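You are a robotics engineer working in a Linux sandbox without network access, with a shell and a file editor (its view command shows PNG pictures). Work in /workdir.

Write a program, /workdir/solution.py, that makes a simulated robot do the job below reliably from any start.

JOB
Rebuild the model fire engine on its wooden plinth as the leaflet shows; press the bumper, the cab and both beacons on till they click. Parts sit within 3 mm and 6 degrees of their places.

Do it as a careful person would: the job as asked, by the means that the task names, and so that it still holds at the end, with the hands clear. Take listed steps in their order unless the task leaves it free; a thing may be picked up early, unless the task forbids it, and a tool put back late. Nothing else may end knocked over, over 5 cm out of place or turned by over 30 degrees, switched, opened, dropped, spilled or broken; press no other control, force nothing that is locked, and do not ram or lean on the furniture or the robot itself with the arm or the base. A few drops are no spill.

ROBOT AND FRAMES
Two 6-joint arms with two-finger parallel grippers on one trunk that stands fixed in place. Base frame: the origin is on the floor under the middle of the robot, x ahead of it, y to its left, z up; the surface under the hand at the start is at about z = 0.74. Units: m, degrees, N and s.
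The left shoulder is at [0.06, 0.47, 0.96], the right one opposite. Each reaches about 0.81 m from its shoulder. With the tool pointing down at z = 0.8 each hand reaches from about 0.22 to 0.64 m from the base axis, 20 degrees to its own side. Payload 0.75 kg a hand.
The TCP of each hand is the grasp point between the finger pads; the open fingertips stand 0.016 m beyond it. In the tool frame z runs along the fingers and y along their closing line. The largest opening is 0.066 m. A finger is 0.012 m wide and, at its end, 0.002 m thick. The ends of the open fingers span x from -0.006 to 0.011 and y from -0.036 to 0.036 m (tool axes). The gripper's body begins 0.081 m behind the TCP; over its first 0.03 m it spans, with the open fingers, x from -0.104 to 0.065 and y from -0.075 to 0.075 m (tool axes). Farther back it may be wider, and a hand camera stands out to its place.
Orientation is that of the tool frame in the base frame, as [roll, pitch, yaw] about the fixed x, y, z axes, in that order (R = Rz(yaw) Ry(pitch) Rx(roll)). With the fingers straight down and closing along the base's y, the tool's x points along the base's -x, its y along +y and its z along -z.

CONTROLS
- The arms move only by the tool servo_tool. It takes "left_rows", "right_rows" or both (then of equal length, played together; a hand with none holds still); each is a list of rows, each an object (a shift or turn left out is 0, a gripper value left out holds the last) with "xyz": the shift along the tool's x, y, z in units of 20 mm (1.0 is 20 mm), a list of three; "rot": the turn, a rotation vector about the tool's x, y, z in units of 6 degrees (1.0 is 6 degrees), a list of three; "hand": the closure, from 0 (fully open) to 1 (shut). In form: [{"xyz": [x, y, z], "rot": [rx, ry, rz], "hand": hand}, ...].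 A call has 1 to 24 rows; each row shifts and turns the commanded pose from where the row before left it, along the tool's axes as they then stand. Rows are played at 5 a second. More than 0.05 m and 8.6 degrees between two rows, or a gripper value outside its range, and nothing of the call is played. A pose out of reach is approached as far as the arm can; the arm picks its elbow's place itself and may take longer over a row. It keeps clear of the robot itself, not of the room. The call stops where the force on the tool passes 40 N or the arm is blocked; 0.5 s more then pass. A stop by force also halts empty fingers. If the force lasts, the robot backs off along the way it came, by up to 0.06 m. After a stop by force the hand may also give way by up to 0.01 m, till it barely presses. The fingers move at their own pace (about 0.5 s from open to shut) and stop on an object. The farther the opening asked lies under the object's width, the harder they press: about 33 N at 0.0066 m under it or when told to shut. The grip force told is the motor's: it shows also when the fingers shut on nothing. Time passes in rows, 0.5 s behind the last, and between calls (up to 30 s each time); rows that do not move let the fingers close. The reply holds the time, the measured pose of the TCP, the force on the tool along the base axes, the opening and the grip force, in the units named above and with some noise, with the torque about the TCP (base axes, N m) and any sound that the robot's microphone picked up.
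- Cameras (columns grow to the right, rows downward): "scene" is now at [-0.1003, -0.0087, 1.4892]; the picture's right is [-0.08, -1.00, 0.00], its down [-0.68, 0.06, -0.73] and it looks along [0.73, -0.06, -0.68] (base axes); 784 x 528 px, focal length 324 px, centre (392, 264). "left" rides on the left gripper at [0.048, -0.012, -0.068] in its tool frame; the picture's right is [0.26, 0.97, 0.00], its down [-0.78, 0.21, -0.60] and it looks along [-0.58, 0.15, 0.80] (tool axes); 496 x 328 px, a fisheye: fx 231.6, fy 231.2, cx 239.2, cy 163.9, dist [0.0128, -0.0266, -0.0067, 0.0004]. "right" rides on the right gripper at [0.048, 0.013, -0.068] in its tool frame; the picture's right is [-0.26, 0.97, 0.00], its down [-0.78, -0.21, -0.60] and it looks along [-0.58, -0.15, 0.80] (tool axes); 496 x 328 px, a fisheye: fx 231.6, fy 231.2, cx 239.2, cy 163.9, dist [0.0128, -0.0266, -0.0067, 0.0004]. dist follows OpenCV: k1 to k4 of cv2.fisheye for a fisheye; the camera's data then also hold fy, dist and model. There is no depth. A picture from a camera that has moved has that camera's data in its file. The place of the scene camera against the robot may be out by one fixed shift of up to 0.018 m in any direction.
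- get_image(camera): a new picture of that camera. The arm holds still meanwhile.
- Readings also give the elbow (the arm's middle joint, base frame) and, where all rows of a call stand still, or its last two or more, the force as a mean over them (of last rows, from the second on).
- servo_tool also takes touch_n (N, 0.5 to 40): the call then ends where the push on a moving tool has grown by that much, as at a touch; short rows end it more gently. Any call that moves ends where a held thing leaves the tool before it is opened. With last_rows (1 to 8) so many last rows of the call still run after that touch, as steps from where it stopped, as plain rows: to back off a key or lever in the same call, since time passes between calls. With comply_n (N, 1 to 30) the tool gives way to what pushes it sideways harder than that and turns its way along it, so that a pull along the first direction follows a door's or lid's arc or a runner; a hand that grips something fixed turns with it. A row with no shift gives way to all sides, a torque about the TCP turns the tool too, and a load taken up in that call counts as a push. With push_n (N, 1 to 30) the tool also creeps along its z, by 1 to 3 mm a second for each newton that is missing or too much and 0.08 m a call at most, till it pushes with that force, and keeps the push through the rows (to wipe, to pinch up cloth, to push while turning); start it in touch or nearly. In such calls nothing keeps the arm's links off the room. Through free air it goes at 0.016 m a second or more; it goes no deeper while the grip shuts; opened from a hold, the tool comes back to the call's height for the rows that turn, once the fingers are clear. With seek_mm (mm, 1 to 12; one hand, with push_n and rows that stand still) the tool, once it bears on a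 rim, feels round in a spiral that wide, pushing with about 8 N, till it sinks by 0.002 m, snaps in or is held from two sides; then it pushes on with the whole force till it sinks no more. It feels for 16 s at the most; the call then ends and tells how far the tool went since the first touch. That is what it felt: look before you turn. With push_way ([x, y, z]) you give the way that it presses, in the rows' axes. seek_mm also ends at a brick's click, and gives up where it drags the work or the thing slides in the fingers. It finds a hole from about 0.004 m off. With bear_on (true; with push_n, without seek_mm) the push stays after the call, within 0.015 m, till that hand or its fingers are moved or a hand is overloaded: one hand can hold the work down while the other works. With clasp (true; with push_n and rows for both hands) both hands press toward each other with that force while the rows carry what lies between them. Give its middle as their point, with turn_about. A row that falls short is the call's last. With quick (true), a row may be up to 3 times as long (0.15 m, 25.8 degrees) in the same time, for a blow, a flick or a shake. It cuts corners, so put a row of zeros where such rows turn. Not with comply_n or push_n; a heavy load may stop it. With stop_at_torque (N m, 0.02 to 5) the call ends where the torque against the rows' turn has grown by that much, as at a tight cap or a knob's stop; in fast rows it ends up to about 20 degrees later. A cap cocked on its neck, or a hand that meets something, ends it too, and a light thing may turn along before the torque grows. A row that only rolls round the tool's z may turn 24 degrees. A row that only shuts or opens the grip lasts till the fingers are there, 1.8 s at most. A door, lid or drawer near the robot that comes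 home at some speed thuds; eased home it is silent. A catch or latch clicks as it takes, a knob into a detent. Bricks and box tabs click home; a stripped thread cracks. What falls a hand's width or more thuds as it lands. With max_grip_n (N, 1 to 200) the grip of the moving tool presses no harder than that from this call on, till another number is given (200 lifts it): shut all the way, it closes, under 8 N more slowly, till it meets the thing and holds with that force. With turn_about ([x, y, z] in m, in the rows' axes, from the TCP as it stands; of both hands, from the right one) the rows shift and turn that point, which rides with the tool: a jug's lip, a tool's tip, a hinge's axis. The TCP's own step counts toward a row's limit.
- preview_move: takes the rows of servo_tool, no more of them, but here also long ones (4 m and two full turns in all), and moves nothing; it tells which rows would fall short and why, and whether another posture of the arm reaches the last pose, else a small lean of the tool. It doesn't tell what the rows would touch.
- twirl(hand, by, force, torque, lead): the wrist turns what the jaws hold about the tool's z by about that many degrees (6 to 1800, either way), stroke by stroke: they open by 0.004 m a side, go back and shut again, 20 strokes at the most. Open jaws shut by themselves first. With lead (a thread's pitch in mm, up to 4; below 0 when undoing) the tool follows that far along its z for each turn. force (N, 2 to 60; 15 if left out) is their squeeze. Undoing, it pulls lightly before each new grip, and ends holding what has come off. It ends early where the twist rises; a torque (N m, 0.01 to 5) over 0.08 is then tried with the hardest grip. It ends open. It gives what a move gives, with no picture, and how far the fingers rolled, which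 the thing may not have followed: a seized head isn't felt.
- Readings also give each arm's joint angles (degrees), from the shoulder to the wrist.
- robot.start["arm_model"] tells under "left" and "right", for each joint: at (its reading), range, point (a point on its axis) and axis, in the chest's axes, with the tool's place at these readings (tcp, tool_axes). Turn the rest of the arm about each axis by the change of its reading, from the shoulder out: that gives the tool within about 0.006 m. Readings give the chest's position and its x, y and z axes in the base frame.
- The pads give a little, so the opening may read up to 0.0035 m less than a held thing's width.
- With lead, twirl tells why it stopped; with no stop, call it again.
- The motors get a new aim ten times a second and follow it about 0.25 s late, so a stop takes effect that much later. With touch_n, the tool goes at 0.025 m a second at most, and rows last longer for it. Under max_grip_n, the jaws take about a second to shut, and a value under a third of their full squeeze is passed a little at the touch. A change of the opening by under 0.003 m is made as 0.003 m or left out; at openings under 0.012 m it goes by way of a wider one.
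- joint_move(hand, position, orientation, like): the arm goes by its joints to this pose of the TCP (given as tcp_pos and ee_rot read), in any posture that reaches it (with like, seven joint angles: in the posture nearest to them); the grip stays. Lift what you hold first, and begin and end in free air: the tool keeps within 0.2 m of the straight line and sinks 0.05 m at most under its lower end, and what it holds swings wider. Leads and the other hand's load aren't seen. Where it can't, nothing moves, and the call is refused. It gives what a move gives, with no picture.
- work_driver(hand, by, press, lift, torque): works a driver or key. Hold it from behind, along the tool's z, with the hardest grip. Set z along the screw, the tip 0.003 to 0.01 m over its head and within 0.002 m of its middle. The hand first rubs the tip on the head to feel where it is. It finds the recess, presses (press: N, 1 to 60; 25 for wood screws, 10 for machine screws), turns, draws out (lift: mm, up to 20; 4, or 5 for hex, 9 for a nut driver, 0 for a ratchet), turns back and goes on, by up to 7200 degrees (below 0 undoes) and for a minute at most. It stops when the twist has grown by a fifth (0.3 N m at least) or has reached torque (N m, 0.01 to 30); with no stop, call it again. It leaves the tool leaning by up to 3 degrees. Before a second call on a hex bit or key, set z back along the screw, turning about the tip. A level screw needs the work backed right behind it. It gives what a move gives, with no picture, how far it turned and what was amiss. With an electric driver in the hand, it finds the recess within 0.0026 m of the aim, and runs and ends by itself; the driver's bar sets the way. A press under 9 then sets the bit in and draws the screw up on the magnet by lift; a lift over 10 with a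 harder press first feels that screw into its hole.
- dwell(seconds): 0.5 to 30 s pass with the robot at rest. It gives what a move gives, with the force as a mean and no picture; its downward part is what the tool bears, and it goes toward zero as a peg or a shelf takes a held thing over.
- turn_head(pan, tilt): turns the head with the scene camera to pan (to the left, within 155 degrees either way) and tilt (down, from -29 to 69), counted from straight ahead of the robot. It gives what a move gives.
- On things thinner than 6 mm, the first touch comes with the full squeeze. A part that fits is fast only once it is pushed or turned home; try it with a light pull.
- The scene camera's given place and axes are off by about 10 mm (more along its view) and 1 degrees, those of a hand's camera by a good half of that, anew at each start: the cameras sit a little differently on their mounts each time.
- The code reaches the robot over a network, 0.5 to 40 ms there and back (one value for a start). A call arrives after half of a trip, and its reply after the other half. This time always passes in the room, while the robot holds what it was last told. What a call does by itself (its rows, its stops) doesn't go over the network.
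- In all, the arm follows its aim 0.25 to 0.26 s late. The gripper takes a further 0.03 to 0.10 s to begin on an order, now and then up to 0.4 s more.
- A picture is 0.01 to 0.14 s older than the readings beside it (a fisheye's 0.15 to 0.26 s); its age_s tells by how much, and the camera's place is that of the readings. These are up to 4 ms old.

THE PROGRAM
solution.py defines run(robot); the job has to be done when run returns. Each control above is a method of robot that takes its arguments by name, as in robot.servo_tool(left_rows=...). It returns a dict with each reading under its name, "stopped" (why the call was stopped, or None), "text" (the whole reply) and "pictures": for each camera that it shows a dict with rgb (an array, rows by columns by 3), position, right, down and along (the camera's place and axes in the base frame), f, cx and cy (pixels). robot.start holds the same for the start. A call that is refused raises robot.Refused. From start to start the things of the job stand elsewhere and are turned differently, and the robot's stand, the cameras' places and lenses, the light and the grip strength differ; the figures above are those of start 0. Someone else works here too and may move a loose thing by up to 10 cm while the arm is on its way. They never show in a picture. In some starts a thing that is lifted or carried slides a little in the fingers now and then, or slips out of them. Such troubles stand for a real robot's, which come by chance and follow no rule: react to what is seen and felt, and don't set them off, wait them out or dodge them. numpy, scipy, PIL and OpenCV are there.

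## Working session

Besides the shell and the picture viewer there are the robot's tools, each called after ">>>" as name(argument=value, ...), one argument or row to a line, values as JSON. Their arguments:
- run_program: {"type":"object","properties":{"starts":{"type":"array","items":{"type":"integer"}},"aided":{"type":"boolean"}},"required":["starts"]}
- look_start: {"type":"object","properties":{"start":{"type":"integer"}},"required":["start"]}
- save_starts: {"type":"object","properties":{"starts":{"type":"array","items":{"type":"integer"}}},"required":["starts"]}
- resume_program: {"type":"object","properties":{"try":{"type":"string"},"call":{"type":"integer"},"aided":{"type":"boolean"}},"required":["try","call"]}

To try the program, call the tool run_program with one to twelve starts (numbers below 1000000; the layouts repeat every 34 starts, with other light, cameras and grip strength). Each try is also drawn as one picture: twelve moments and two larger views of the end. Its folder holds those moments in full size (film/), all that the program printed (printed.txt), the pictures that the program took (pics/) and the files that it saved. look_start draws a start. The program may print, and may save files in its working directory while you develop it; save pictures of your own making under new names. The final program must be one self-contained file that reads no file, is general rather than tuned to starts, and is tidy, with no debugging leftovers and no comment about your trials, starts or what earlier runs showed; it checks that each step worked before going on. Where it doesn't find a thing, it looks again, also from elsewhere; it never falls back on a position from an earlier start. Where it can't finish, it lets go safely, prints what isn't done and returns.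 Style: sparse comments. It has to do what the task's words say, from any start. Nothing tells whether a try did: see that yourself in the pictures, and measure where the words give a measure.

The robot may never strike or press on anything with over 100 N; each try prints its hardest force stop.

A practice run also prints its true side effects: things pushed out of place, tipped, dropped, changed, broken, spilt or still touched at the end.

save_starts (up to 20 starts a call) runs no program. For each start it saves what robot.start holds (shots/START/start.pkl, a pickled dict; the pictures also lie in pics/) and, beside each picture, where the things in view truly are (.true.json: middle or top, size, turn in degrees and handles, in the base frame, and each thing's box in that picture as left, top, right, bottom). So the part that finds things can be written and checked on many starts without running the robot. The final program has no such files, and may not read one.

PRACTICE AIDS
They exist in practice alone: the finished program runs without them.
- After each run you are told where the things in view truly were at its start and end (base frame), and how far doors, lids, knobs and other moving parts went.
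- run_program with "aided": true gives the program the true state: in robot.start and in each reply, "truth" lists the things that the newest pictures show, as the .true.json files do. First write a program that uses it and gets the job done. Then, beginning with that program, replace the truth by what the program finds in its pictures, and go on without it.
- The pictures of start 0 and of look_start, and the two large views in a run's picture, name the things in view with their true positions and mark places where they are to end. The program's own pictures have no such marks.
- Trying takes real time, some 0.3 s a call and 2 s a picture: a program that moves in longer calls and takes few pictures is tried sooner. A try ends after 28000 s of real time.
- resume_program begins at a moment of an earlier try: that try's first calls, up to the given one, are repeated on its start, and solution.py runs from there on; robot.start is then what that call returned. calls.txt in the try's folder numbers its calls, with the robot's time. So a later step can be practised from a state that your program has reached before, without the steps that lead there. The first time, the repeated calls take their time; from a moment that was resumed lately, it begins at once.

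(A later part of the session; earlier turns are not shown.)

```bash
cd /workdir; cat src/a_geom.py src/b_prim.py src/b_qkit.py
```

```text
"""Builds the model fire engine on its plinth, step by step as the leaflet shows.

Lengths are in mm, angles in radians, poses are 4 x 4 matrices. The world frame lies in the
middle of the work board's top; the board's printed grid tells where a hand camera truly is.
"""
import copy
import itertools

import cv2
import numpy as np
from scipy.spatial import ConvexHull
from scipy.spatial.transform import Rotation

DEG = np.pi / 180
UP = np.array([0.0, 0.0, 1.0])


# Geometry

def rx(a):
    c, s = np.cos(a), np.sin(a)
    return np.array([[1, 0, 0], [0, c, -s], [0, s, c]])


def ry(a):
    c, s = np.cos(a), np.sin(a)
    return np.array([[c, 0, s], [0, 1, 0], [-s, 0, c]])


def rz(a):
    c, s = np.cos(a), np.sin(a)
    return np.array([[c, -s, 0], [s, c, 0], [0, 0, 1]])


def pose(p=(0, 0, 0), R=None):
    T = np.eye(4)
    T[:3, 3] = p
    if R is not None:
        T[:3, :3] = R
    return T


def inv(T):
    return pose(-T[:3, 3] @ T[:3, :3], T[:3, :3].T)


def apply(T, points):
    return np.asarray(points) @ T[:3, :3].T + T[:3, 3]


def turn(v):
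    return cv2.Rodrigues(np.array(v, float))[0]


def rotvec(R):
    v = np.array([R[2, 1] - R[1, 2], R[0, 2] - R[2, 0], R[1, 0] - R[0, 1]]) / 2
    s, c = np.linalg.norm(v), (np.trace(R) - 1) / 2
    if c < -0.9:
        return Rotation.from_matrix(R).as_rotvec()
    return v * (np.arctan2(s, c) / s if s > 1e-12 else 1.0)


def nudge(T, x):
    """T shifted by x[:3] and turned about its own origin by x[3:], both in world axes."""
    return pose(T[:3, 3] + x[:3], turn(x[3:]) @ T[:3, :3])


def offset(A, B):
    """The nudge that takes B to A."""
    return np.r_[A[:3, 3] - B[:3, 3], rotvec(A[:3, :3] @ B[:3, :3].T)]


def raised(T, dz):
    return pose(T[:3, 3] + UP * dz, T[:3, :3])


def unit(v):
    return v / np.maximum(np.linalg.norm(v, axis=-1, keepdims=True), 1e-12)


def wrap(a):
    return (a + np.pi) % (2 * np.pi) - np.pi


def spread(shift, angle):
    """Information matrix of a pose that is known to these mm and degrees."""
    return np.diag(np.r_[np.ones(3) * shift, np.ones(3) * angle * DEG] ** -2.0)


def thinned(n, most):
    return np.unique(np.linspace(0, n - 1, min(n, most)).astype(int))


class Shape:
    """A union of convex solids, each given as (paint, corner points[, paint of its top])."""

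    def __init__(self, solids, step=1.0):
        self.solids = solids
        self.planes, self.paints, edges = [], [], []
        for number, (paint, points, *top) in enumerate(solids):
            hull = ConvexHull(points)
            eq = hull.equations
            same = (np.abs(eq[:, None] - eq[None]).max(2) < 1e-5).argmax(1)
            planes = eq[np.unique(same)]
            self.planes.append(planes)
            self.paints.append(np.where(planes[:, 2] > 0.7, top[0] if top else paint, paint))
            for i, j in itertools.product(range(len(eq)), range(3)):
                k = hull.neighbors[i, j]
                if i < k and same[i] != same[k]:
                    a, b = np.delete(hull.simplices[i], j)
                    edges.append((number, a, b, eq[i, :3], eq[k, :3]))
        self.low = np.array([s[1].min(0) for s in solids])
        self.high = np.array([s[1].max(0) for s in solids])
        corners = np.vstack([s[1] for s in solids])
        self.corners = corners[ConvexHull(corners).vertices]
        self.middle = (self.low.min(0) + self.high.max(0)) / 2
        self.size = self.high.max(0) - self.low.min(0)
        self.radius = np.linalg.norm(self.corners - self.middle, axis=1).max()
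        self.sample_edges(edges, step)
        sharp = self.edges[(self.edges[:, 6:9] * self.edges[:, 9:12]).sum(1) < 0.6, :3]
        self.probes = np.vstack([corners, sharp[::2]])
        self.aspects = {}

    def sample_edges(self, edges, step):
        rows = []
        for number, a, b, n1, n2 in edges:
            p, q = self.solids[number][1][[a, b]]
            length = np.linalg.norm(q - p)
            count = int(np.ceil(length / step - 0.2))
            rows += [np.r_[p + (q - p) * t, (q - p) / length, n1, n2, length / count, number, a, b, t]
                     for t in (np.arange(count) + 0.5) / max(count, 1)]
        rows = np.array(rows)
        p, n1, n2 = rows[:, :3], rows[:, 6:9], rows[:, 9:12]
        own = np.array([s[0] for s in self.solids])[rows[:, 13].astype(int)]
        keep = self.paint_at(p + 0.02 * (n1 + n2)) < 0
        first, second = self.paint_at(p + 0.02 * (n1 - n2)), self.paint_at(p + 0.02 * (n2 - n1))
        keep &= (first != own) & (second != own)
        self.edges = rows[keep]

    def paint_at(self, points):
        paint = np.full(len(points), -1)
        for solid, planes, low, high in zip(self.solids, self.planes, self.low, self.high):
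            i = np.flatnonzero(((points > low) & (points < high)).all(1))
            paint[i[(points[i] @ planes[:, :3].T + planes[:, 3] < 0).all(1)]] = solid[0]
        return paint

    def distance(self, points, within):
        """How far the points lie outside the shape, told up to 'within'."""
        best = np.full(len(points), float(within))
        near = np.flatnonzero((np.abs(points - self.middle) < self.size / 2 + within).all(1))
        for planes, low, high in zip(self.planes, self.low, self.high) if len(near) else ():
            p = points[near]
            box = np.maximum(low - p, p - high)
            i = np.flatnonzero(box.max(1) < within)
            if len(i):
                gap = (p[i] @ planes[:, :3].T + planes[:, 3]).max(1)
                gap = np.where(gap > 0, np.maximum(gap, np.linalg.norm(np.maximum(box[i], 0), axis=1)), gap)
                best[near[i]] = np.minimum(best[near[i]], gap)
        return best

    def cast(self, eye, rays):
        """Depth, paint and normal where unit rays from the eye first meet the shape."""
        depth, paint, normal = np.full(len(rays), np.inf), np.full(len(rays), -1), np.zeros((len(rays), 3))
        to = (self.low + self.high) / 2 - eye
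        slack = (to ** 2).sum(1) - ((self.high - self.low) ** 2).sum(1) / 4
        near = (rays @ to.T >= np.sqrt(np.maximum(slack, 0))) | (slack < 0)
        for k in np.flatnonzero(near.any(0)):
            i, planes = np.flatnonzero(near[:, k]), self.planes[k]
            slope = rays[i] @ planes[:, :3].T + 1e-12
            t = -(planes[:, :3] @ eye + planes[:, 3]) / slope
            entry = np.where(slope < 0, t, -np.inf)
            face, first = entry.argmax(1), entry.max(1)
            hit = (first > 0) & (first < np.where(slope > 0, t, np.inf).min(1)) & (first < depth[i])
            i, face = i[hit], face[hit]
            depth[i], paint[i], normal[i] = first[hit], self.paints[k][face], planes[face, :3]
        return depth, paint, normal

    def hides(self, eye, points):
        d = points - eye
        length = np.linalg.norm(d, axis=1)
        return self.cast(eye, d / length[:, None])[0] < length - 0.3

    def outline(self, eye, most):
        """The edge samples that show from the eye, and whether each lies on a contour."""
        e = self.edges
        sight = unit(eye - e[:, :3])
        a, b = (sight * e[:, 6:9]).sum(1), (sight * e[:, 9:12]).sum(1)
        contour = a * b < 0
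        crease = ((e[:, 6:9] * e[:, 9:12]).sum(1) < 0.6) & (np.minimum(a, b) > 0)
        i = np.flatnonzero(contour | crease)
        i = i[thinned(len(i), 2 * most)]
        i = i[~self.hides(eye, e[i, :3] + 0.05 * (e[i, 6:9] + e[i, 9:12]))]
        return e[i], contour[i]


# The kit. Every part has its origin under its middle, with -x toward the engine's front.

RED, AMBER, YELLOW, BRASS, CHROME, GREY, WHITE, CREAM, BLACK, SEAT, WOOD, GLASS, MAT, TOP = range(14)


def block(paint, x, y, z, *top):
    """A box; a single number stands for a span to both sides."""
    x, y, z = ((-v, v) if np.isscalar(v) else v for v in (x, y, z))
    return (paint, np.array(list(itertools.product(x, y, z)), float), *top)


def prism(paint, half, z, *top):
    """An upright prism over an outline that is mirrored in y."""
    return (paint, np.array([(x, s * y, h) for x, y in half for s in (-1, 1) for h in z], float), *top)


def lathe(paint, at, rings, axis=2, sides=16):
    """A round solid from (radius, distance along the axis) pairs."""
    a = (np.arange(sides) + 0.5) * 2 * np.pi / sides
    points = np.vstack([np.c_[r * np.cos(a), r * np.sin(a), np.full(sides, h)] for r, h in rings])
    return paint, np.roll(points, axis + 1, axis=1) + at


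def pin(x, y, z, r=2.5, h=7.3):
    return lathe(CREAM, (x, y, z), ((r, 0), (r, h - 2.3), (r - 1.2, h)), sides=12)


def peg(x, y, z, half, h):
    return block(CREAM, (x - half, x + half), (y - half, y + half), (z - 1, z + h))


def sides(*solids):
    """These solids and their mirror images in y."""
    return [(paint, points * [1, s, 1], *top) for paint, points, *top in solids for s in (1, -1)]


def ends(*solids):
    """These solids and their mirror images in x."""
    return [(paint, points * [s, 1, 1], *top) for paint, points, *top in solids for s in (1, -1)]


def chassis_solids():
    plinth = np.vstack([block(WOOD, 196, 55.3, (0, 16.3))[1], block(WOOD, 193.8, 53.1, (16.3, 18.4))[1]])
    mudguard = np.array([(-106 + 20.4 * np.cos(a), y, 36 + 20.4 * np.sin(a))
                         for a in np.linspace(0.1, np.pi - 0.1, 12) for y in (30.3, 39)])
    pins = [(-163.5, 14, 31), (-118.2, 12, 36), (-82, 16, 36), (-57, 9, 48.2), (-26, 9, 64), (8, 28, 64), (72, 28, 64)]
    return [(WOOD, plinth), block(RED, (-40.3, 171), 38.8, (35.5, 64), GREY), block(GREY, (-72, -39), 28, (32, 48.2)),
            block(BLACK, (-150, -71), 28, (32, 36)), block(BLACK, (-172.5, -152.5), 24, (27, 31)),
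            block(GREY, (170, 182.4), 36.5, (34, 36)), peg(130.2, 0, 64, 4.65, 7.8),
            *sides((RED, mudguard), lathe(BLACK, (128, 0, 36), ((17.5, 28), (17.5, 39.4)), 1, 24),
                   lathe(BLACK, (-106, 0, 36), ((17.5, 30.4), (17.5, 39.1)), 1, 24), *(pin(*p) for p in pins))]


def bumper_solids():
    return [prism(CHROME, ((-11.1, 0.01), (-8.3, 38.1), (11.5, 38.1)), (0, 10.9)),
            block(CREAM, (-5.6, 0.9), 21, (10, 11.1)), peg(0.7, -30.2, 10.9, 1.8, 5.7),
            *(pin(x, y, 10.9, 2.1, 6.4) for x, y in ((6.3, 9.1), (6.3, -9.1), (0.8, 30.2)))]


def panel_solids():
    return [block(RED, 4.1, 19.7, (0, 19.7), CHROME), block(CHROME, (-4.4, -3), 5, (3.9, 16.4)),
            *sides(block(CHROME, (-4.6, -3), (6.9, 19.5), (8.2, 15.6)))]


def siren_solids():
    return [block(CHROME, (-5.2, 6.4), 5.8, (0, 7.3)), lathe(RED, (0, 0, 13.3), ((4, -7.5), (5, -6)), 0),
            lathe(CHROME, (0, 0, 13.3), ((5.8, -6.1), (5.8, 0), (3.3, 6.1), (1, 7.6)), 0)]


def bell_solids():
    return [lathe(BRASS, (0, 0, 0), rings) for rings in (((6.4, 0), (6.4, 1.9), (5.4, 4.3)),
            ((5.4, 3.3), (5.4, 9.8), (4, 13.4)), ((1.5, 12.4), (1.5, 16.7)))]


def interior_solids():
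    wheel = apply(pose((-10.7, -11.1, 26.2), ry(0.8)), lathe(CREAM, (0, 0, 0), ((6.2, -0.6), (6.2, 0.6)))[1])
    return [block(BLACK, (-21.5, -16.2), 20.6, (0, 24.4)), block(BLACK, (-21.4, -4), 20.5, (0, 3.9)),
            block(SEAT, (-5.1, 18.2), 21.8, (0, 12.5)), block(SEAT, (15.2, 21.1), 21.6, (11.5, 33.6)), (CREAM, wheel)]


def cab_solids():
    def ring(front, z):
        half = [(front + 8 - 8 * np.cos(a), 20.7 + 8 * np.sin(a)) for a in np.linspace(0, np.pi / 2, 4)]
        return [(x, s * y, z) for x, y in half + [(36.6, 28.7)] for s in (1, -1)]

    screen = np.array([(x + d, y, z) for x, z in ((-37.1, 28), (-34.4, 50)) for d in (-0.1, 1) for y in (-21, 21)])
    return [(RED, np.array(ring(-37.5, 0) + ring(-37.5, 24.7) + ring(-34, 53.7))), (GLASS, screen),
            block(GLASS, (-27.5, -4.7), 28.8, (28, 50)), block(GLASS, (1.1, 24.5), 28.8, (28, 50)),
            block(GLASS, (35, 36.7), 17.5, (32.4, 46.9)), *sides(pin(-9.8, 16.1, 53.7, 2.3, 6.7))]


def beacon_solids():
    return [lathe(AMBER, (0, 0, 0), ((5.6, 3.5), (5.6, 10.3), (4.5, 12.6), (2.7, 13.9))),
            lathe(CHROME, (0, 0, 0), ((5.9, 0), (5.9, 3.5)))]


def cradle_solids():
    return [block(RED, 5.9, 15.8, (0, 25.6)), *sides(block(RED, 5.9, (8.7, 15.8), (0, 37.9)))]


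def cover_solids():
    return [block(GREY, 12.9, 16, (0, 25.9))] + [block(BLACK, 8.9, 16.1, (z - 0.8, z + 0.8)) for z in (8.5, 14.2, 19.9)]


def ladder_solids():
    return [*sides(block(YELLOW, 51.8, (5.4, 7.5), (8.8, 14))), *ends(block(RED, (26.5, 37.5), 6.5, (0, 7.3))),
            *(block(YELLOW, (8.1 * k - 0.8, 8.1 * k + 0.8), 5.9, (10.3, 11.9)) for k in range(-6, 7))]


def locker_solids():
    return [block(GREY, 45.1, 7.9, (0, 13.8)), *ends(block(BLACK, (19.6, 24.8), 8, (7.5, 10.8)))]


def turret_solids():
    return [lathe(GREY, (0, 0, 0), ((24, 0), (24, 7.3)), sides=32), block(RED, 10.6, 10.6, (6, 25.6)),
            pin(0, 0, 25.6, 3.1, 7.6)]


def main_boom_solids():
    return [block(WHITE, 97.2, 7.9, (0, 13.7)), lathe(RED, (85.3, 0, 6.5), ((5.6, -8.3), (5.6, 8.3)), 1),
            block(BLACK, (-59.3, 67.2), 8, (1.3, 12.6)), pin(-85.3, 0, 13.7), pin(42.7, 0, 13.7)]


def basket_boom_solids():
    return [block(WHITE, (-114, 84.7), 6.9, (0, 11.8)), block(WHITE, (84, 114.8), 10.9, (0, 2.8)),
            peg(100.9, 0, 2.8, 3.2, 6.8), lathe(BLACK, (-106.2, 0, 5.8), ((5.2, -7.3), (5.2, 7.3)), 1),
            block(BLACK, (-88, 74.8), 7, (1.5, 10.7))]


def basket_solids():
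    walls = [block(RED, 11.8, 17.9, (0, 9))]
    for paint, z in ((RED, (0, 24.5)), (WHITE, (24.5, 26))):
        walls += ends(block(paint, (10.1, 11.9), 18, z)) + sides(block(paint, 11.9, (16.2, 18), z))
    return walls


ROUND = 24
PAD = np.array([3.9, 0, 13.5])


class Kind:
    """A sort of part. Each grip is (closing axis, width, points where the fingertips may meet)."""

    def __init__(self, name, solids, grips, symmetry=1, entry=7.3, press=None):
        self.name, self.shape, self.entry, self.press = name, Shape(solids), entry, press
        self.spins = np.array([pose(R=rz(2 * np.pi * k / symmetry)) for k in range(symmetry)])
        self.round = symmetry == ROUND
        grasps = []
        for rank, (axis, width, at) in enumerate((a, w, p) for a, w, points in grips for p in points):
            y, x = np.eye(3)["xyz".index(axis)], np.eye(3)[0 if axis == "y" else 1]
            for angle in np.arange(0, 360, 7.5) * DEG:
                R = np.stack([x, y, np.cross(x, y)], 1) @ ry(angle)
                for flipped in (R, R @ rz(np.pi)):
                    grasps.append((pose(np.array(at) - flipped @ PAD, flipped), width, rank))
        self.grasps, self.widths, self.ranks = (np.array(column) for column in zip(*grasps))


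CHASSIS = Kind("chassis", chassis_solids(), [("y", 110, [(0, 0, 10)])])
BEACON = Kind("beacon", beacon_solids(), [("y", 11.4, [(0, 0, 6.5), (0, 0, 8.5)])], ROUND, 6.7, (0, 0, 13.9))

# What goes where, in the leaflet's order: name, kind, the thing that carries it, its seat on that.
STEPS = [
    ("bumper", Kind("bumper", bumper_solids(), [("x", 22.6, [(0.2, 0, 9), (0.2, 0, 10.5)])], press=(-3, 0, 11)),
     "chassis", (-164.4, 0, 31)),
    ("headlight panel", Kind("panel", panel_solids(), [("y", 39.4, [(0, 0, 13)]), ("x", 8.4, [(0, 0, 13)])], entry=6.4),
     "bumper", (6.3, 0, 10.9)),
    ("siren", Kind("siren", siren_solids(), [("y", 11.6, [(-1, 0, 12), (-2.5, 0, 14)]), ("x", 14.5, [(0, 0, 11)])],
                   entry=5.7), "bumper", (0.1, -30.2, 10.9)),
    ("bell", Kind("bell", bell_solids(), [("y", 11, [(0, 0, 6.5), (0, 0, 8.5)])], ROUND, 6.4),
     "bumper", (0.8, 30.2, 10.9)),
    ("interior", Kind("interior", interior_solids(), [("x", 42.6, [(0, 0, 20)]), ("y", 43.2, [(18, 0, 25)])]),
     "chassis", (-121.7, 0, 36)),
    ("cab", Kind("cab", cab_solids(), [("y", 57.4, [(5, 0, 40), (5, 0, 46)])], press=(10, 0, 53.7)),
     "chassis", (-113, 0, 36)),
    ("left beacon", BEACON, "cab", (-9.8, -16.1, 53.7)),
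    ("right beacon", BEACON, "cab", (-9.8, 16.1, 53.7)),
    ("engine cover", Kind("cover", cover_solids(), [("y", 32, [(0, 0, 17), (0, 0, 22)]), ("x", 25.8, [(0, 0, 17)])], 2),
     "chassis", (-57, 0, 48.2)),
    ("cradle", Kind("cradle", cradle_solids(), [("y", 31.6, [(0, 0, 24), (0, 0, 31)]), ("x", 11.8, [(0, 0, 18)])], 2),
     "chassis", (-26, 0, 64)),
    ("ladder", Kind("ladder", ladder_solids(), [("y", 15, [(0, 0, 9), (15, 0, 9), (-15, 0, 9)])], 2),
     "chassis", (40, 28, 64)),
    ("locker", Kind("locker", locker_solids(), [("y", 15.8, [(0, 0, 7.5), (12, 0, 9), (-12, 0, 9)])], 2),
     "chassis", (40, -28, 64)),
    ("turret", Kind("turret", turret_solids(), [("y", 21.2, [(0, 0, 16), (0, 0, 20)])], 4, 7.8),
     "chassis", (130.2, 0, 64)),
    ("main boom", Kind("main boom", main_boom_solids(), [("y", 15.8, [(0, 0, 7), (20, 0, 8), (-20, 0, 8)])], entry=12.3),
     "chassis", (45.1, 0, 89.6)),
    ("basket boom", Kind("basket boom", basket_boom_solids(), [("y", 13.8, [(-20, 0, 6.5), (0, 0, 7.5), (-40, 0, 7.5)])]),
     "main boom", (16.7, 0, 13.7)),
    ("basket", Kind("basket", basket_solids(), [("y", 36, [(0, 0, 15), (0, 0, 20)]), ("x", 23.8, [(0, 0, 17)])], 2, 6.8),
     "basket boom", (100.9, 0, 2.8)),
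]

# The gripper in its tool frame; a finger's y counts outward from its pad.
FINGER = Shape([
    (BLACK, np.array([(x, y, 16) for x in (-1.1, 8.9) for y in (0, 1.7)]
                     + [(x, y, -36) for x in (-19.6, 18.9) for y in (5, 25)])),
    (BLACK, np.array([(x, y, z) for x, z in ((18.9, -36), (31, -45), (36, -54), (36, -75), (-33, -75), (-19.6, -36))
                      for y in (5 - 0.09 * (z + 36), 27)]))])
FINGERTIP = Shape(FINGER.solids[:1])
BODY = Shape([block(BLACK, 34, 75, (-113, -81)), block(BLACK, (-104, -30), 24, (-175, -81)),
              block(BLACK, (30, 66), 26, (-100, -60)), block(BLACK, 40, 40, (-240, -110))], 4)


def finger_poses(tool, opening):
    return [tool @ pose((0, s * opening / 2, 0), np.diag([1, s, 1])) for s in (1, -1)]
```

```bash
cd /workdir; cat src/c_pic.py src/d_kin.py src/e_fit.py
```

```text
# Pictures

BOARD = np.array([170.0, 440.0])
TABLE = -8.0
PITCH = 20.0


def sample(image, uv):
    """The image's values at these pixels, interpolated."""
    flat = uv.reshape(-1, 2).astype(np.float32)
    n = len(flat)
    padded = np.zeros((n // 1000 + 1, 1000, 2), np.float32)
    padded.reshape(-1, 2)[:n] = flat
    values = cv2.remap(image, padded, None, cv2.INTER_LINEAR, borderMode=cv2.BORDER_REPLICATE)
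    return values.reshape(-1, *image.shape[2:])[:n].reshape(uv.shape[:-1] + image.shape[2:])


def blur(image, sigma):
    return cv2.GaussianBlur(image, (0, 0), sigma)


def grown(mask, by):
    kernel = cv2.getStructuringElement(cv2.MORPH_ELLIPSE, (2 * abs(by) + 1,) * 2)
    return (cv2.dilate if by > 0 else cv2.erode)(mask.astype(np.uint8), kernel) > 0


class Picture:
    def __init__(self, data):
        self.rgb = np.asarray(data["rgb"], np.float32)
        self.f = np.array([data["f"], data.get("fy", data["f"])])
        self.centre = np.array([data["cx"], data["cy"]])
        self.dist = data["dist"] if data.get("model") == "fisheye" else None
        u, _, v = np.linalg.svd(np.stack([data["right"], data["down"], data["along"]], 1))
        self.told = pose(1000 * np.array(data["position"]), u @ v)
        self.T = self.told
        self.smooth = blur(self.rgb, 0.7)
        h, w = self.rgb.shape[:2]
        self.pixels = np.stack(np.meshgrid(np.arange(w), np.arange(h)), 2).astype(np.float32)
        self.free = np.zeros((h, w), bool)
        self.free[3:-3, 3:-3] = True
        if self.dist is not None:
            self.free &= np.linalg.norm(self.pixels - [w / 2, h / 2], axis=2) < 0.475 * w
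        self.frame = self.free
        soft = blur(self.rgb, 1.5)
        self.green = (soft[..., 1] > 1.12 * soft[..., 0]) & (soft[..., 1] > np.maximum(soft[..., 2], 20))

    def seen_from(self, T, free=None):
        other = copy.copy(self)
        other.T, other.free = T, self.free if free is None else free
        return other

    def bend(self, t):
        k, s = self.dist, t * t
        return 1 + s * (k[0] + s * (k[1] + s * (k[2] + s * k[3])))

    def pixel(self, local):
        if self.dist is None:
            scale = 1 / np.maximum(local[..., 2], 1e-3)
        else:
            r = np.maximum(np.hypot(local[..., 0], local[..., 1]), 1e-9)
            t = np.minimum(np.arctan2(r, local[..., 2]), 1.3)
            scale = t * self.bend(t) / r
        return local[..., :2] * scale[..., None] * self.f + self.centre

    def ray(self, uv):
        xy = (uv - self.centre) / self.f
        if self.dist is None:
            return unit(np.concatenate([xy, np.ones_like(xy[..., :1])], -1))
        t = r = np.clip(np.linalg.norm(xy, axis=-1, keepdims=True), 1e-9, 1.15)
        for _ in range(6):
            t = r / self.bend(t)
        return np.concatenate([unit(xy) * np.sin(t), np.cos(t)], -1)

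    def project(self, points):
        return self.pixel(apply(inv(self.T), points))

    def on_level(self, uv, z=0.0, at=None):
        T = self.T if at is None else at
        d = self.ray(uv) @ T[:3, :3].T
        return T[:3, 3] + d * ((z - T[2, 3]) / np.minimum(d[..., 2:], -1e-3))

    def shows(self, uv):
        h, w = self.free.shape
        return self.free[np.clip(np.rint(uv[..., 1]).astype(int), 0, h - 1),
                         np.clip(np.rint(uv[..., 0]).astype(int), 0, w - 1)]

    def covered(self, solids, T):
        """The pixels that these solids cover when they stand at T."""
        mask = np.zeros(self.free.shape, np.uint8)
        for _, points, *_ in solids:
            local = apply(inv(self.T) @ T, points)
            if len(local) <= 16:
                t = np.linspace(0, 1, 12)[:, None, None, None]
                local = (local[:, None] * t + local[None] * (1 - t)).reshape(-1, 3)
            local = local[local[:, 2] > 0.2 * np.linalg.norm(local, axis=1)]
            if len(local) >= 3:
                cv2.fillConvexPoly(mask, cv2.convexHull(np.rint(self.pixel(local) * 8).astype(np.int32)), 1, shift=3)
        return mask > 0


def grid_marks(pic):
    """Points on the board's printed lines: their rays, the normals of their planes of sight, weights."""
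    region = grown(grown(pic.green, 1), -4) & pic.free
    if region.sum() < 1500:
        return None
    g = blur(np.log(pic.rgb.sum(2) + 10), 1.25)
    gx, gy, xx, xy, yy = (cv2.Sobel(g, cv2.CV_32F, i, j) / (8 if i + j == 1 else 4)
                          for i, j in ((1, 0), (0, 1), (2, 0), (1, 1), (0, 2)))
    ridge = np.maximum(np.hypot((xx - yy) / 2, xy) - (xx + yy) / 2, 0)
    angle = 0.5 * np.arctan2(blur(-2 * xy * ridge, 2.5), blur((yy - xx) * ridge, 2.5))
    nx, ny = np.cos(angle), np.sin(angle)
    curve = -(xx * nx * nx + 2 * xy * nx * ny + yy * ny * ny)
    along = xx * ny * ny - 2 * xy * nx * ny + yy * nx * nx
    floor = max(0.003, 4.5 * np.median(np.abs(along[region])))
    shift = (gx * nx + gy * ny) / np.maximum(curve, 1e-6)
    m = region & (np.abs(shift) < 0.55) & (curve > floor)
    if m.sum() < 150:
        return None
    uv = pic.pixels[m] + shift[m, None] * np.c_[nx[m], ny[m]]
    rays = pic.ray(uv)
    return rays, unit(np.cross(rays, pic.ray(uv + np.c_[-ny[m], nx[m]]))), np.minimum(curve[m] / floor - 0.7, 4.0)


def grid_axes(normals, R):
    lean = np.abs(normals @ R.T)[:, :2]
    return 1 - lean.argmin(1), lean.min(1)


def fit_grid(pic, marks, T, prior, scales=(4, 3, 2, 1.5, 1, 0.7, 0.5, 0.5)):
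    """The camera pose near T that lays the marks on the grid, its information, and the share that fits."""
    rays, normals, weight = marks
    axis, lean = grid_axes(normals, T[:3, :3])
    use = (lean < 0.15) & (rays @ T[2, :3] < -0.3)
    rays, axis, weight = rays[use], axis[use], weight[use]
    if len(rays) < 120:
        return T, np.zeros((6, 6)), 0.0
    i, start = np.arange(len(rays)), T
    for scale in scales:
        d = rays @ T[:3, :3].T
        t = -T[2, 3] / np.minimum(d[:, 2], -0.05)
        x = (T[:3, 3] + d * t[:, None])[i, axis]
        across = np.zeros_like(d)
        across[i, axis], across[:, 2] = 1, d[i, axis] * t / T[2, 3]
        zoom = pic.f[0] / (t * np.linalg.norm(across, axis=1))
        J = np.c_[across, np.cross(d * t[:, None], across)] * zoom[:, None]
        r = (x - np.round(x / PITCH) * PITCH) * zoom
        w = 0.1 * weight / (1 + (r / scale) ** 2) ** 2
        info = J.T @ (J * w[:, None])
        T = nudge(T, -np.linalg.solve(info + prior, J.T @ (w * r) + prior @ offset(T, start)))
    return T, info, float(weight[np.abs(r) < 0.8].sum() / weight.sum())


def find_grid(pic, marks, T):
    """As fit_grid, for a pose that may be several degrees and some grid cells out."""
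    use = np.flatnonzero(marks[0] @ T[2, :3] < -0.6)
    if len(use) < 120:
        return T, np.zeros((6, 6)), 0.0
    rays, normals, weight = (m[use[thinned(len(use), 600)]] for m in marks)
    heights = np.maximum(T[2, 3] + np.arange(-40, 40, 1.0), 30)
    tries = []
    for tip in itertools.product(np.arange(-8, 9) * 0.017, repeat=2):
        R = turn([*tip, 0]) @ T[:3, :3]
        R = rz(-np.angle(weight @ np.exp(4j * np.arctan2(normals @ R[1], normals @ R[0]))) / 4) @ R
        axis, d = grid_axes(normals, R)[0], rays @ R.T
        waves = np.array([np.exp(2j * np.pi / PITCH * np.outer(heights, d[m, j] / -d[m, 2])) @ weight[m]
                          for j, m in ((0, axis == 0), (1, axis == 1))])
        k = np.abs(waves).sum(0).argmax()
        phase = -np.angle(waves[:, k]) * PITCH / (2 * np.pi)
        xy = phase + np.round((T[:2, 3] - phase) / PITCH) * PITCH
        tries.append((np.abs(waves[:, k]).sum(), pose([*xy, heights[k]], R)))
    tries.sort(key=lambda tried: -tried[0])
    return max((fit_grid(pic, marks, tried, spread(10, 3)) for _, tried in tries[:3]), key=lambda fit: fit[2])


def grid_cells(pic, marks, T):
    """Shifts of T by whole cells, each with how well it suits the board's outline and heavy lines."""
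    rays, normals, weight = marks
    green = grown(grown(pic.green, 2), -2)
    steep = pic.free & (pic.ray(pic.pixels) @ T[2, :3] < -0.45)
    inner = pic.on_level(pic.pixels[steep & grown(green, -3)][::10], at=T)[:, :2]
    rim = pic.on_level(pic.pixels[steep & green & ~grown(green, -1) & grown(pic.free, -2)], at=T)[:, :2]
    axis, d = grid_axes(normals, T[:3, :3])[0], rays @ T[:3, :3].T
    lines = np.rint((T[:2, 3] + d[:, :2] * (-T[2, 3] / np.minimum(d[:, 2:], -0.05))) / PITCH).astype(int)
    heavy = [np.bincount(lines[axis == j, j] % 5, weight[axis == j] ** 2, 5) + 1 for j in (0, 1)]
    for cell in itertools.product(range(-4, 5), repeat=2):
        shift = PITCH * np.array(cell)
        on_rim = (np.abs((np.abs(rim + shift) - BOARD).max(1) - 2) < 6).sum()
        beyond = (np.abs(inner + shift) > BOARD + 8).any(1).sum()
        lined = sum(heavy[j][-cell[j] % 5] / heavy[j].sum() for j in (0, 1))
        yield pose(T[:3, 3] + [*shift, 0], T[:3, :3]), on_rim / 10 - beyond / 5 + 10 * lined


def sight_grid(pic, guess, doubt):
    """The camera's pose by the grid and its information, or None where the grid doesn't settle it."""
    marks = grid_marks(pic)
    if marks is None:
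        return None
    wide = np.diag(doubt)[:3].max() > 2.5 ** 2
    T, info, share = find_grid(pic, marks, guess) if wide else fit_grid(pic, marks, guess, np.linalg.inv(doubt) / 4)
    weight = np.linalg.inv(doubt + np.linalg.inv(info + spread(1e3, 1e3)))

    def surprise(tried):
        return offset(tried, guess) @ weight @ offset(tried, guess)

    if wide:
        (first, T), (second, _) = sorted(((surprise(c) / 2 - merit, c) for c, merit in grid_cells(pic, marks, T)),
                                         key=lambda pair: pair[0])[:2]
        if second - first < 4 or share < 0.86 or surprise(T) > 35:
            return None
    return (T, info) if share > 0.7 and surprise(T) < 70 else None


# Arm kinematics, and how far the readings are from the truth

UPPER_ARM, FOREARM, HAND, CRANK = 305.94, 300.0, 199.7, 11.31 * DEG


def forward(shoulder, q):
    base = rz(q[0])
    fore = base @ ry(q[1] + q[2])
    R = fore @ rz(q[3]) @ ry(q[4]) @ rz(q[5])
    return pose(shoulder + base @ ry(q[1] + CRANK)[:, 2] * UPPER_ARM + fore[:, 2] * FOREARM + R[:, 2] * HAND, R)


def inverse(shoulder, T):
    """The joint angles for one or more tool poses, and the span from shoulder to wrist that they ask for."""
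    d = T[..., :3, 3] - T[..., :3, 2] * HAND - shoulder
    span = np.linalg.norm(d, axis=-1)
    s = np.clip(span, 50, UPPER_ARM + FOREARM - 1e-3)
    swing = np.arctan2(d[..., 1], d[..., 0])
    lift = (np.arctan2(np.hypot(d[..., 0], d[..., 1]), d[..., 2]) - CRANK
            - np.arccos((UPPER_ARM ** 2 + s * s - FOREARM ** 2) / (2 * UPPER_ARM * s)))
    elbow = np.pi + CRANK - np.arccos((UPPER_ARM ** 2 + FOREARM ** 2 - s * s) / (2 * UPPER_ARM * FOREARM))
    fore = Rotation.from_euler("ZY", np.stack([swing, lift + elbow], -1)).as_matrix()
    M = np.swapaxes(fore, -1, -2) @ T[..., :3, :3]
    wrist = (np.arctan2(M[..., 1, 2], M[..., 0, 2]), np.arccos(np.clip(M[..., 2, 2], -1, 1)),
             np.arctan2(M[..., 2, 1], -M[..., 2, 0]))
    return np.stack([swing, lift, elbow, *wrist], -1), span


def gravity_load(q):
    """Gravity's torque on each joint, as a share of the shoulder's at full stretch."""
    fore = ry(q[1] + q[2])
    hand = fore @ rz(q[3]) @ ry(q[4])
    twist = 0.09 * np.cross(UP, hand[:, 2])
    elbow = 0.45 * fore[0, 2] + twist[1]
    return np.array([0, 0.61 * np.sin(q[1] + CRANK) + elbow, elbow, twist @ fore[:, 2], twist @ hand[:, 1], 0])


class Calibration:
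    """A Kalman filter from joint readings to the hand camera's true pose.

    State: joint offsets, flex under gravity, the camera's mount, the arm's stand, and
    joint errors that hold only near the last posture seen.
    """
    SIGMA = np.r_[np.array([1, 1, 1, 2.5, 2.5, 2, 0, 0.7, 1.5, 1.5, 1.5, 0]) * DEG, 8, 6, 9, np.full(3, 1.2 * DEG),
                  25, 25, 6, np.array([0.3, 0.3, 1.5, 0.05, 0.08, 0.1, 0.15, 0.15, 0.1]) * DEG]
    LOCAL = slice(24, 30)

    def __init__(self, shoulder, mount, world_from_base):
        self.shoulder, self.mount = shoulder, mount
        self.stand = world_from_base @ pose(shoulder)
        self.x, self.P = np.zeros(30), np.diag(self.SIGMA ** 2 + 1e-14)
        self.last, self.sightings = np.zeros(6), 0

    def nearness(self, q):
        return np.exp(-np.linalg.norm((q - self.last) / [0.5, 0.5, 0.5, 0.8, 0.8, 1.5]))

    def errors(self, q, x):
        return x[:6] + x[6:12] * gravity_load(q) + x[self.LOCAL]

    def model(self, q, x):
        tool = nudge(self.stand, x[18:24]) @ forward(np.zeros(3), q + self.errors(q, x))
        return tool @ nudge(self.mount, x[12:18])

    def state_at(self, q):
        fade = np.ones(30)
        fade[self.LOCAL] = self.nearness(q)
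        P = self.P * np.outer(fade, fade) + np.diag((1 - fade ** 2) * self.SIGMA ** 2)
        return self.x * fade, P

    def camera(self, q):
        return self.model(q, np.r_[self.x[:24], self.x[self.LOCAL] * self.nearness(q)])

    def jacobian(self, q, x):
        T = self.model(q, x)
        return T, np.array([offset(self.model(q, x + d), T) for d in np.eye(30) * 1e-5]).T * 1e5

    def doubt(self, q):
        x, P = self.state_at(q)
        H = self.jacobian(q, x)[1]
        return H @ P @ H.T + np.linalg.inv(spread(0.1, 0.03))

    def learn(self, q, T, info):
        start, P = self.state_at(q)
        noise = np.linalg.inv(info + spread(1e3, 1e3)) + np.linalg.inv(spread(0.1, 0.04))
        x = start
        for _ in range(3 if self.sightings < 6 else 1):
            guess, H = self.jacobian(q, x)
            gain = P @ H.T @ np.linalg.inv(H @ P @ H.T + noise)
            x = start + gain @ (offset(T, guess) + H @ (x - start))
        P = P - gain @ H @ P
        self.x, self.P, self.last = x, (P + P.T) / 2, q
        self.sightings += 1

    def true_joints(self, camera):
        tool = inv(nudge(self.stand, self.x[18:24])) @ camera @ inv(nudge(self.mount, self.x[12:18]))
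        return inverse(np.zeros(3), tool)

    def joints(self, camera):
        """The readings at which the camera truly has this pose."""
        q = true = self.true_joints(camera)[0]
        for _ in range(2):
            q = true - self.errors(q, np.r_[self.x[:24], self.x[self.LOCAL] * self.nearness(q)])
        return q


# Fitting shapes to pictures

ALIKE = 10.0  # so many neighbouring edge points err together


def edge_hits(pic, points, tangents, reach):
    """The picture's edges across these outline points.

    Gives which points show, how a point's motion moves it across its edge (px per mm),
    and the offsets and strengths of the three best edges near each.
    """
    moved = pic.project(points[:, None] + np.concatenate([np.zeros((len(points), 1, 3)), 0.01 * tangents[:, None],
                                                          np.tile(0.01 * np.eye(3), (len(points), 1, 1))], 1))
    uv, along = moved[:, 0], unit(moved[:, 1] - moved[:, 0])
    across = along[:, ::-1] * [1, -1]
    slope = ((moved[:, 2:] - uv[:, None]) * across[:, None]).sum(2) * 100
    steps = np.arange(-reach - 1, reach + 1.1, 0.5)
    line = uv[:, None] + steps[:, None] * across[:, None]
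    profile = sum(sample(pic.smooth, line + k * along[:, None]) for k in (-1.2, 0, 1.2)) / 3
    rise = np.linalg.norm(profile[:, 2:] - profile[:, :-2], axis=2)
    a, b, c = rise[:, :-2], rise[:, 1:-1], rise[:, 2:]
    peak = (b > a) & (b >= c) & pic.shows(line[:, 2:-2])
    strength = peak * np.clip((b - 1.5) / (12 + 0.08 * profile[:, 2:-2].mean(2)), 0, 1) ** 0.7
    place = steps[2:-2] + 0.25 * (a - c) / np.minimum(a - 2 * b + c, -1e-6) * peak
    best = np.argsort(-strength / (1 + (place / reach) ** 2), axis=1)[:, :3]
    return pic.shows(uv), slope, np.take_along_axis(place, best, 1), np.take_along_axis(strength, best, 1)


def solve_edges(J, places, strengths, prior, pull, scales):
    """The step that lays outline points on edges, its information, and each point's support."""
    x, i = np.zeros(J.shape[1]), np.arange(len(J))
    for scale in scales:
        r = places - (J @ x)[:, None]
        w = strengths / (1 + (r / scale) ** 2) ** 2
        k = w.argmax(1)
        info = J.T @ (J * w[i, k, None])
        x = np.linalg.solve(info + prior, J.T @ (w[i, k] * places[i, k]) + prior @ pull)
    return x, info, (np.minimum(2 * strengths, 1) * np.exp(-(places - (J @ x)[:, None]) ** 2)).max(1)


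def fit_shape(shape, T, views, prior, reaches=(4, 3, 2), anchor=None, most=260):
    """The pose near T at which the shape's outline lies on the pictures' edges.

    Each view is (picture, the shape's place on the thing that is fitted, what may hide it). The prior
    holds the pose to the anchor. Gives the pose, its information and the share of the outline that is met.
    """
    anchor = T if anchor is None else anchor
    info, share = np.zeros((6, 6)), 0.0
    for reach in reaches:
        rows = []
        for pic, place, screens in views:
            at, eye = T @ place, pic.T[:3, 3]
            edges = shape.outline(apply(np.linalg.inv(at), eye), most)[0]
            edges = edges[pic.shows(pic.project(apply(at, edges[:, :3])))]
            for screen, S in screens:
                edges = edges[~screen.hides(apply(inv(S), eye), apply(inv(S) @ at, edges[:, :3]))]
            if len(edges) >= 4:
                points = apply(at, edges[:, :3])
                _, slope, places, strengths = edge_hits(pic, points, edges[:, 3:6] @ at[:3, :3].T, reach)
                rows.append((np.c_[slope, np.cross(points - T[:3, 3], slope)], places, strengths))
        if not rows:
            break
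        J, places, strengths = (np.vstack(column) for column in zip(*rows))
        step, info, support = solve_edges(J, places, strengths, ALIKE * prior, offset(anchor, T),
                                          np.geomspace(0.6 * reach, max(0.6, 0.25 * reach), 5))
        T, share = nudge(T, step), float(support.mean())
    return T, info / ALIKE, share
```

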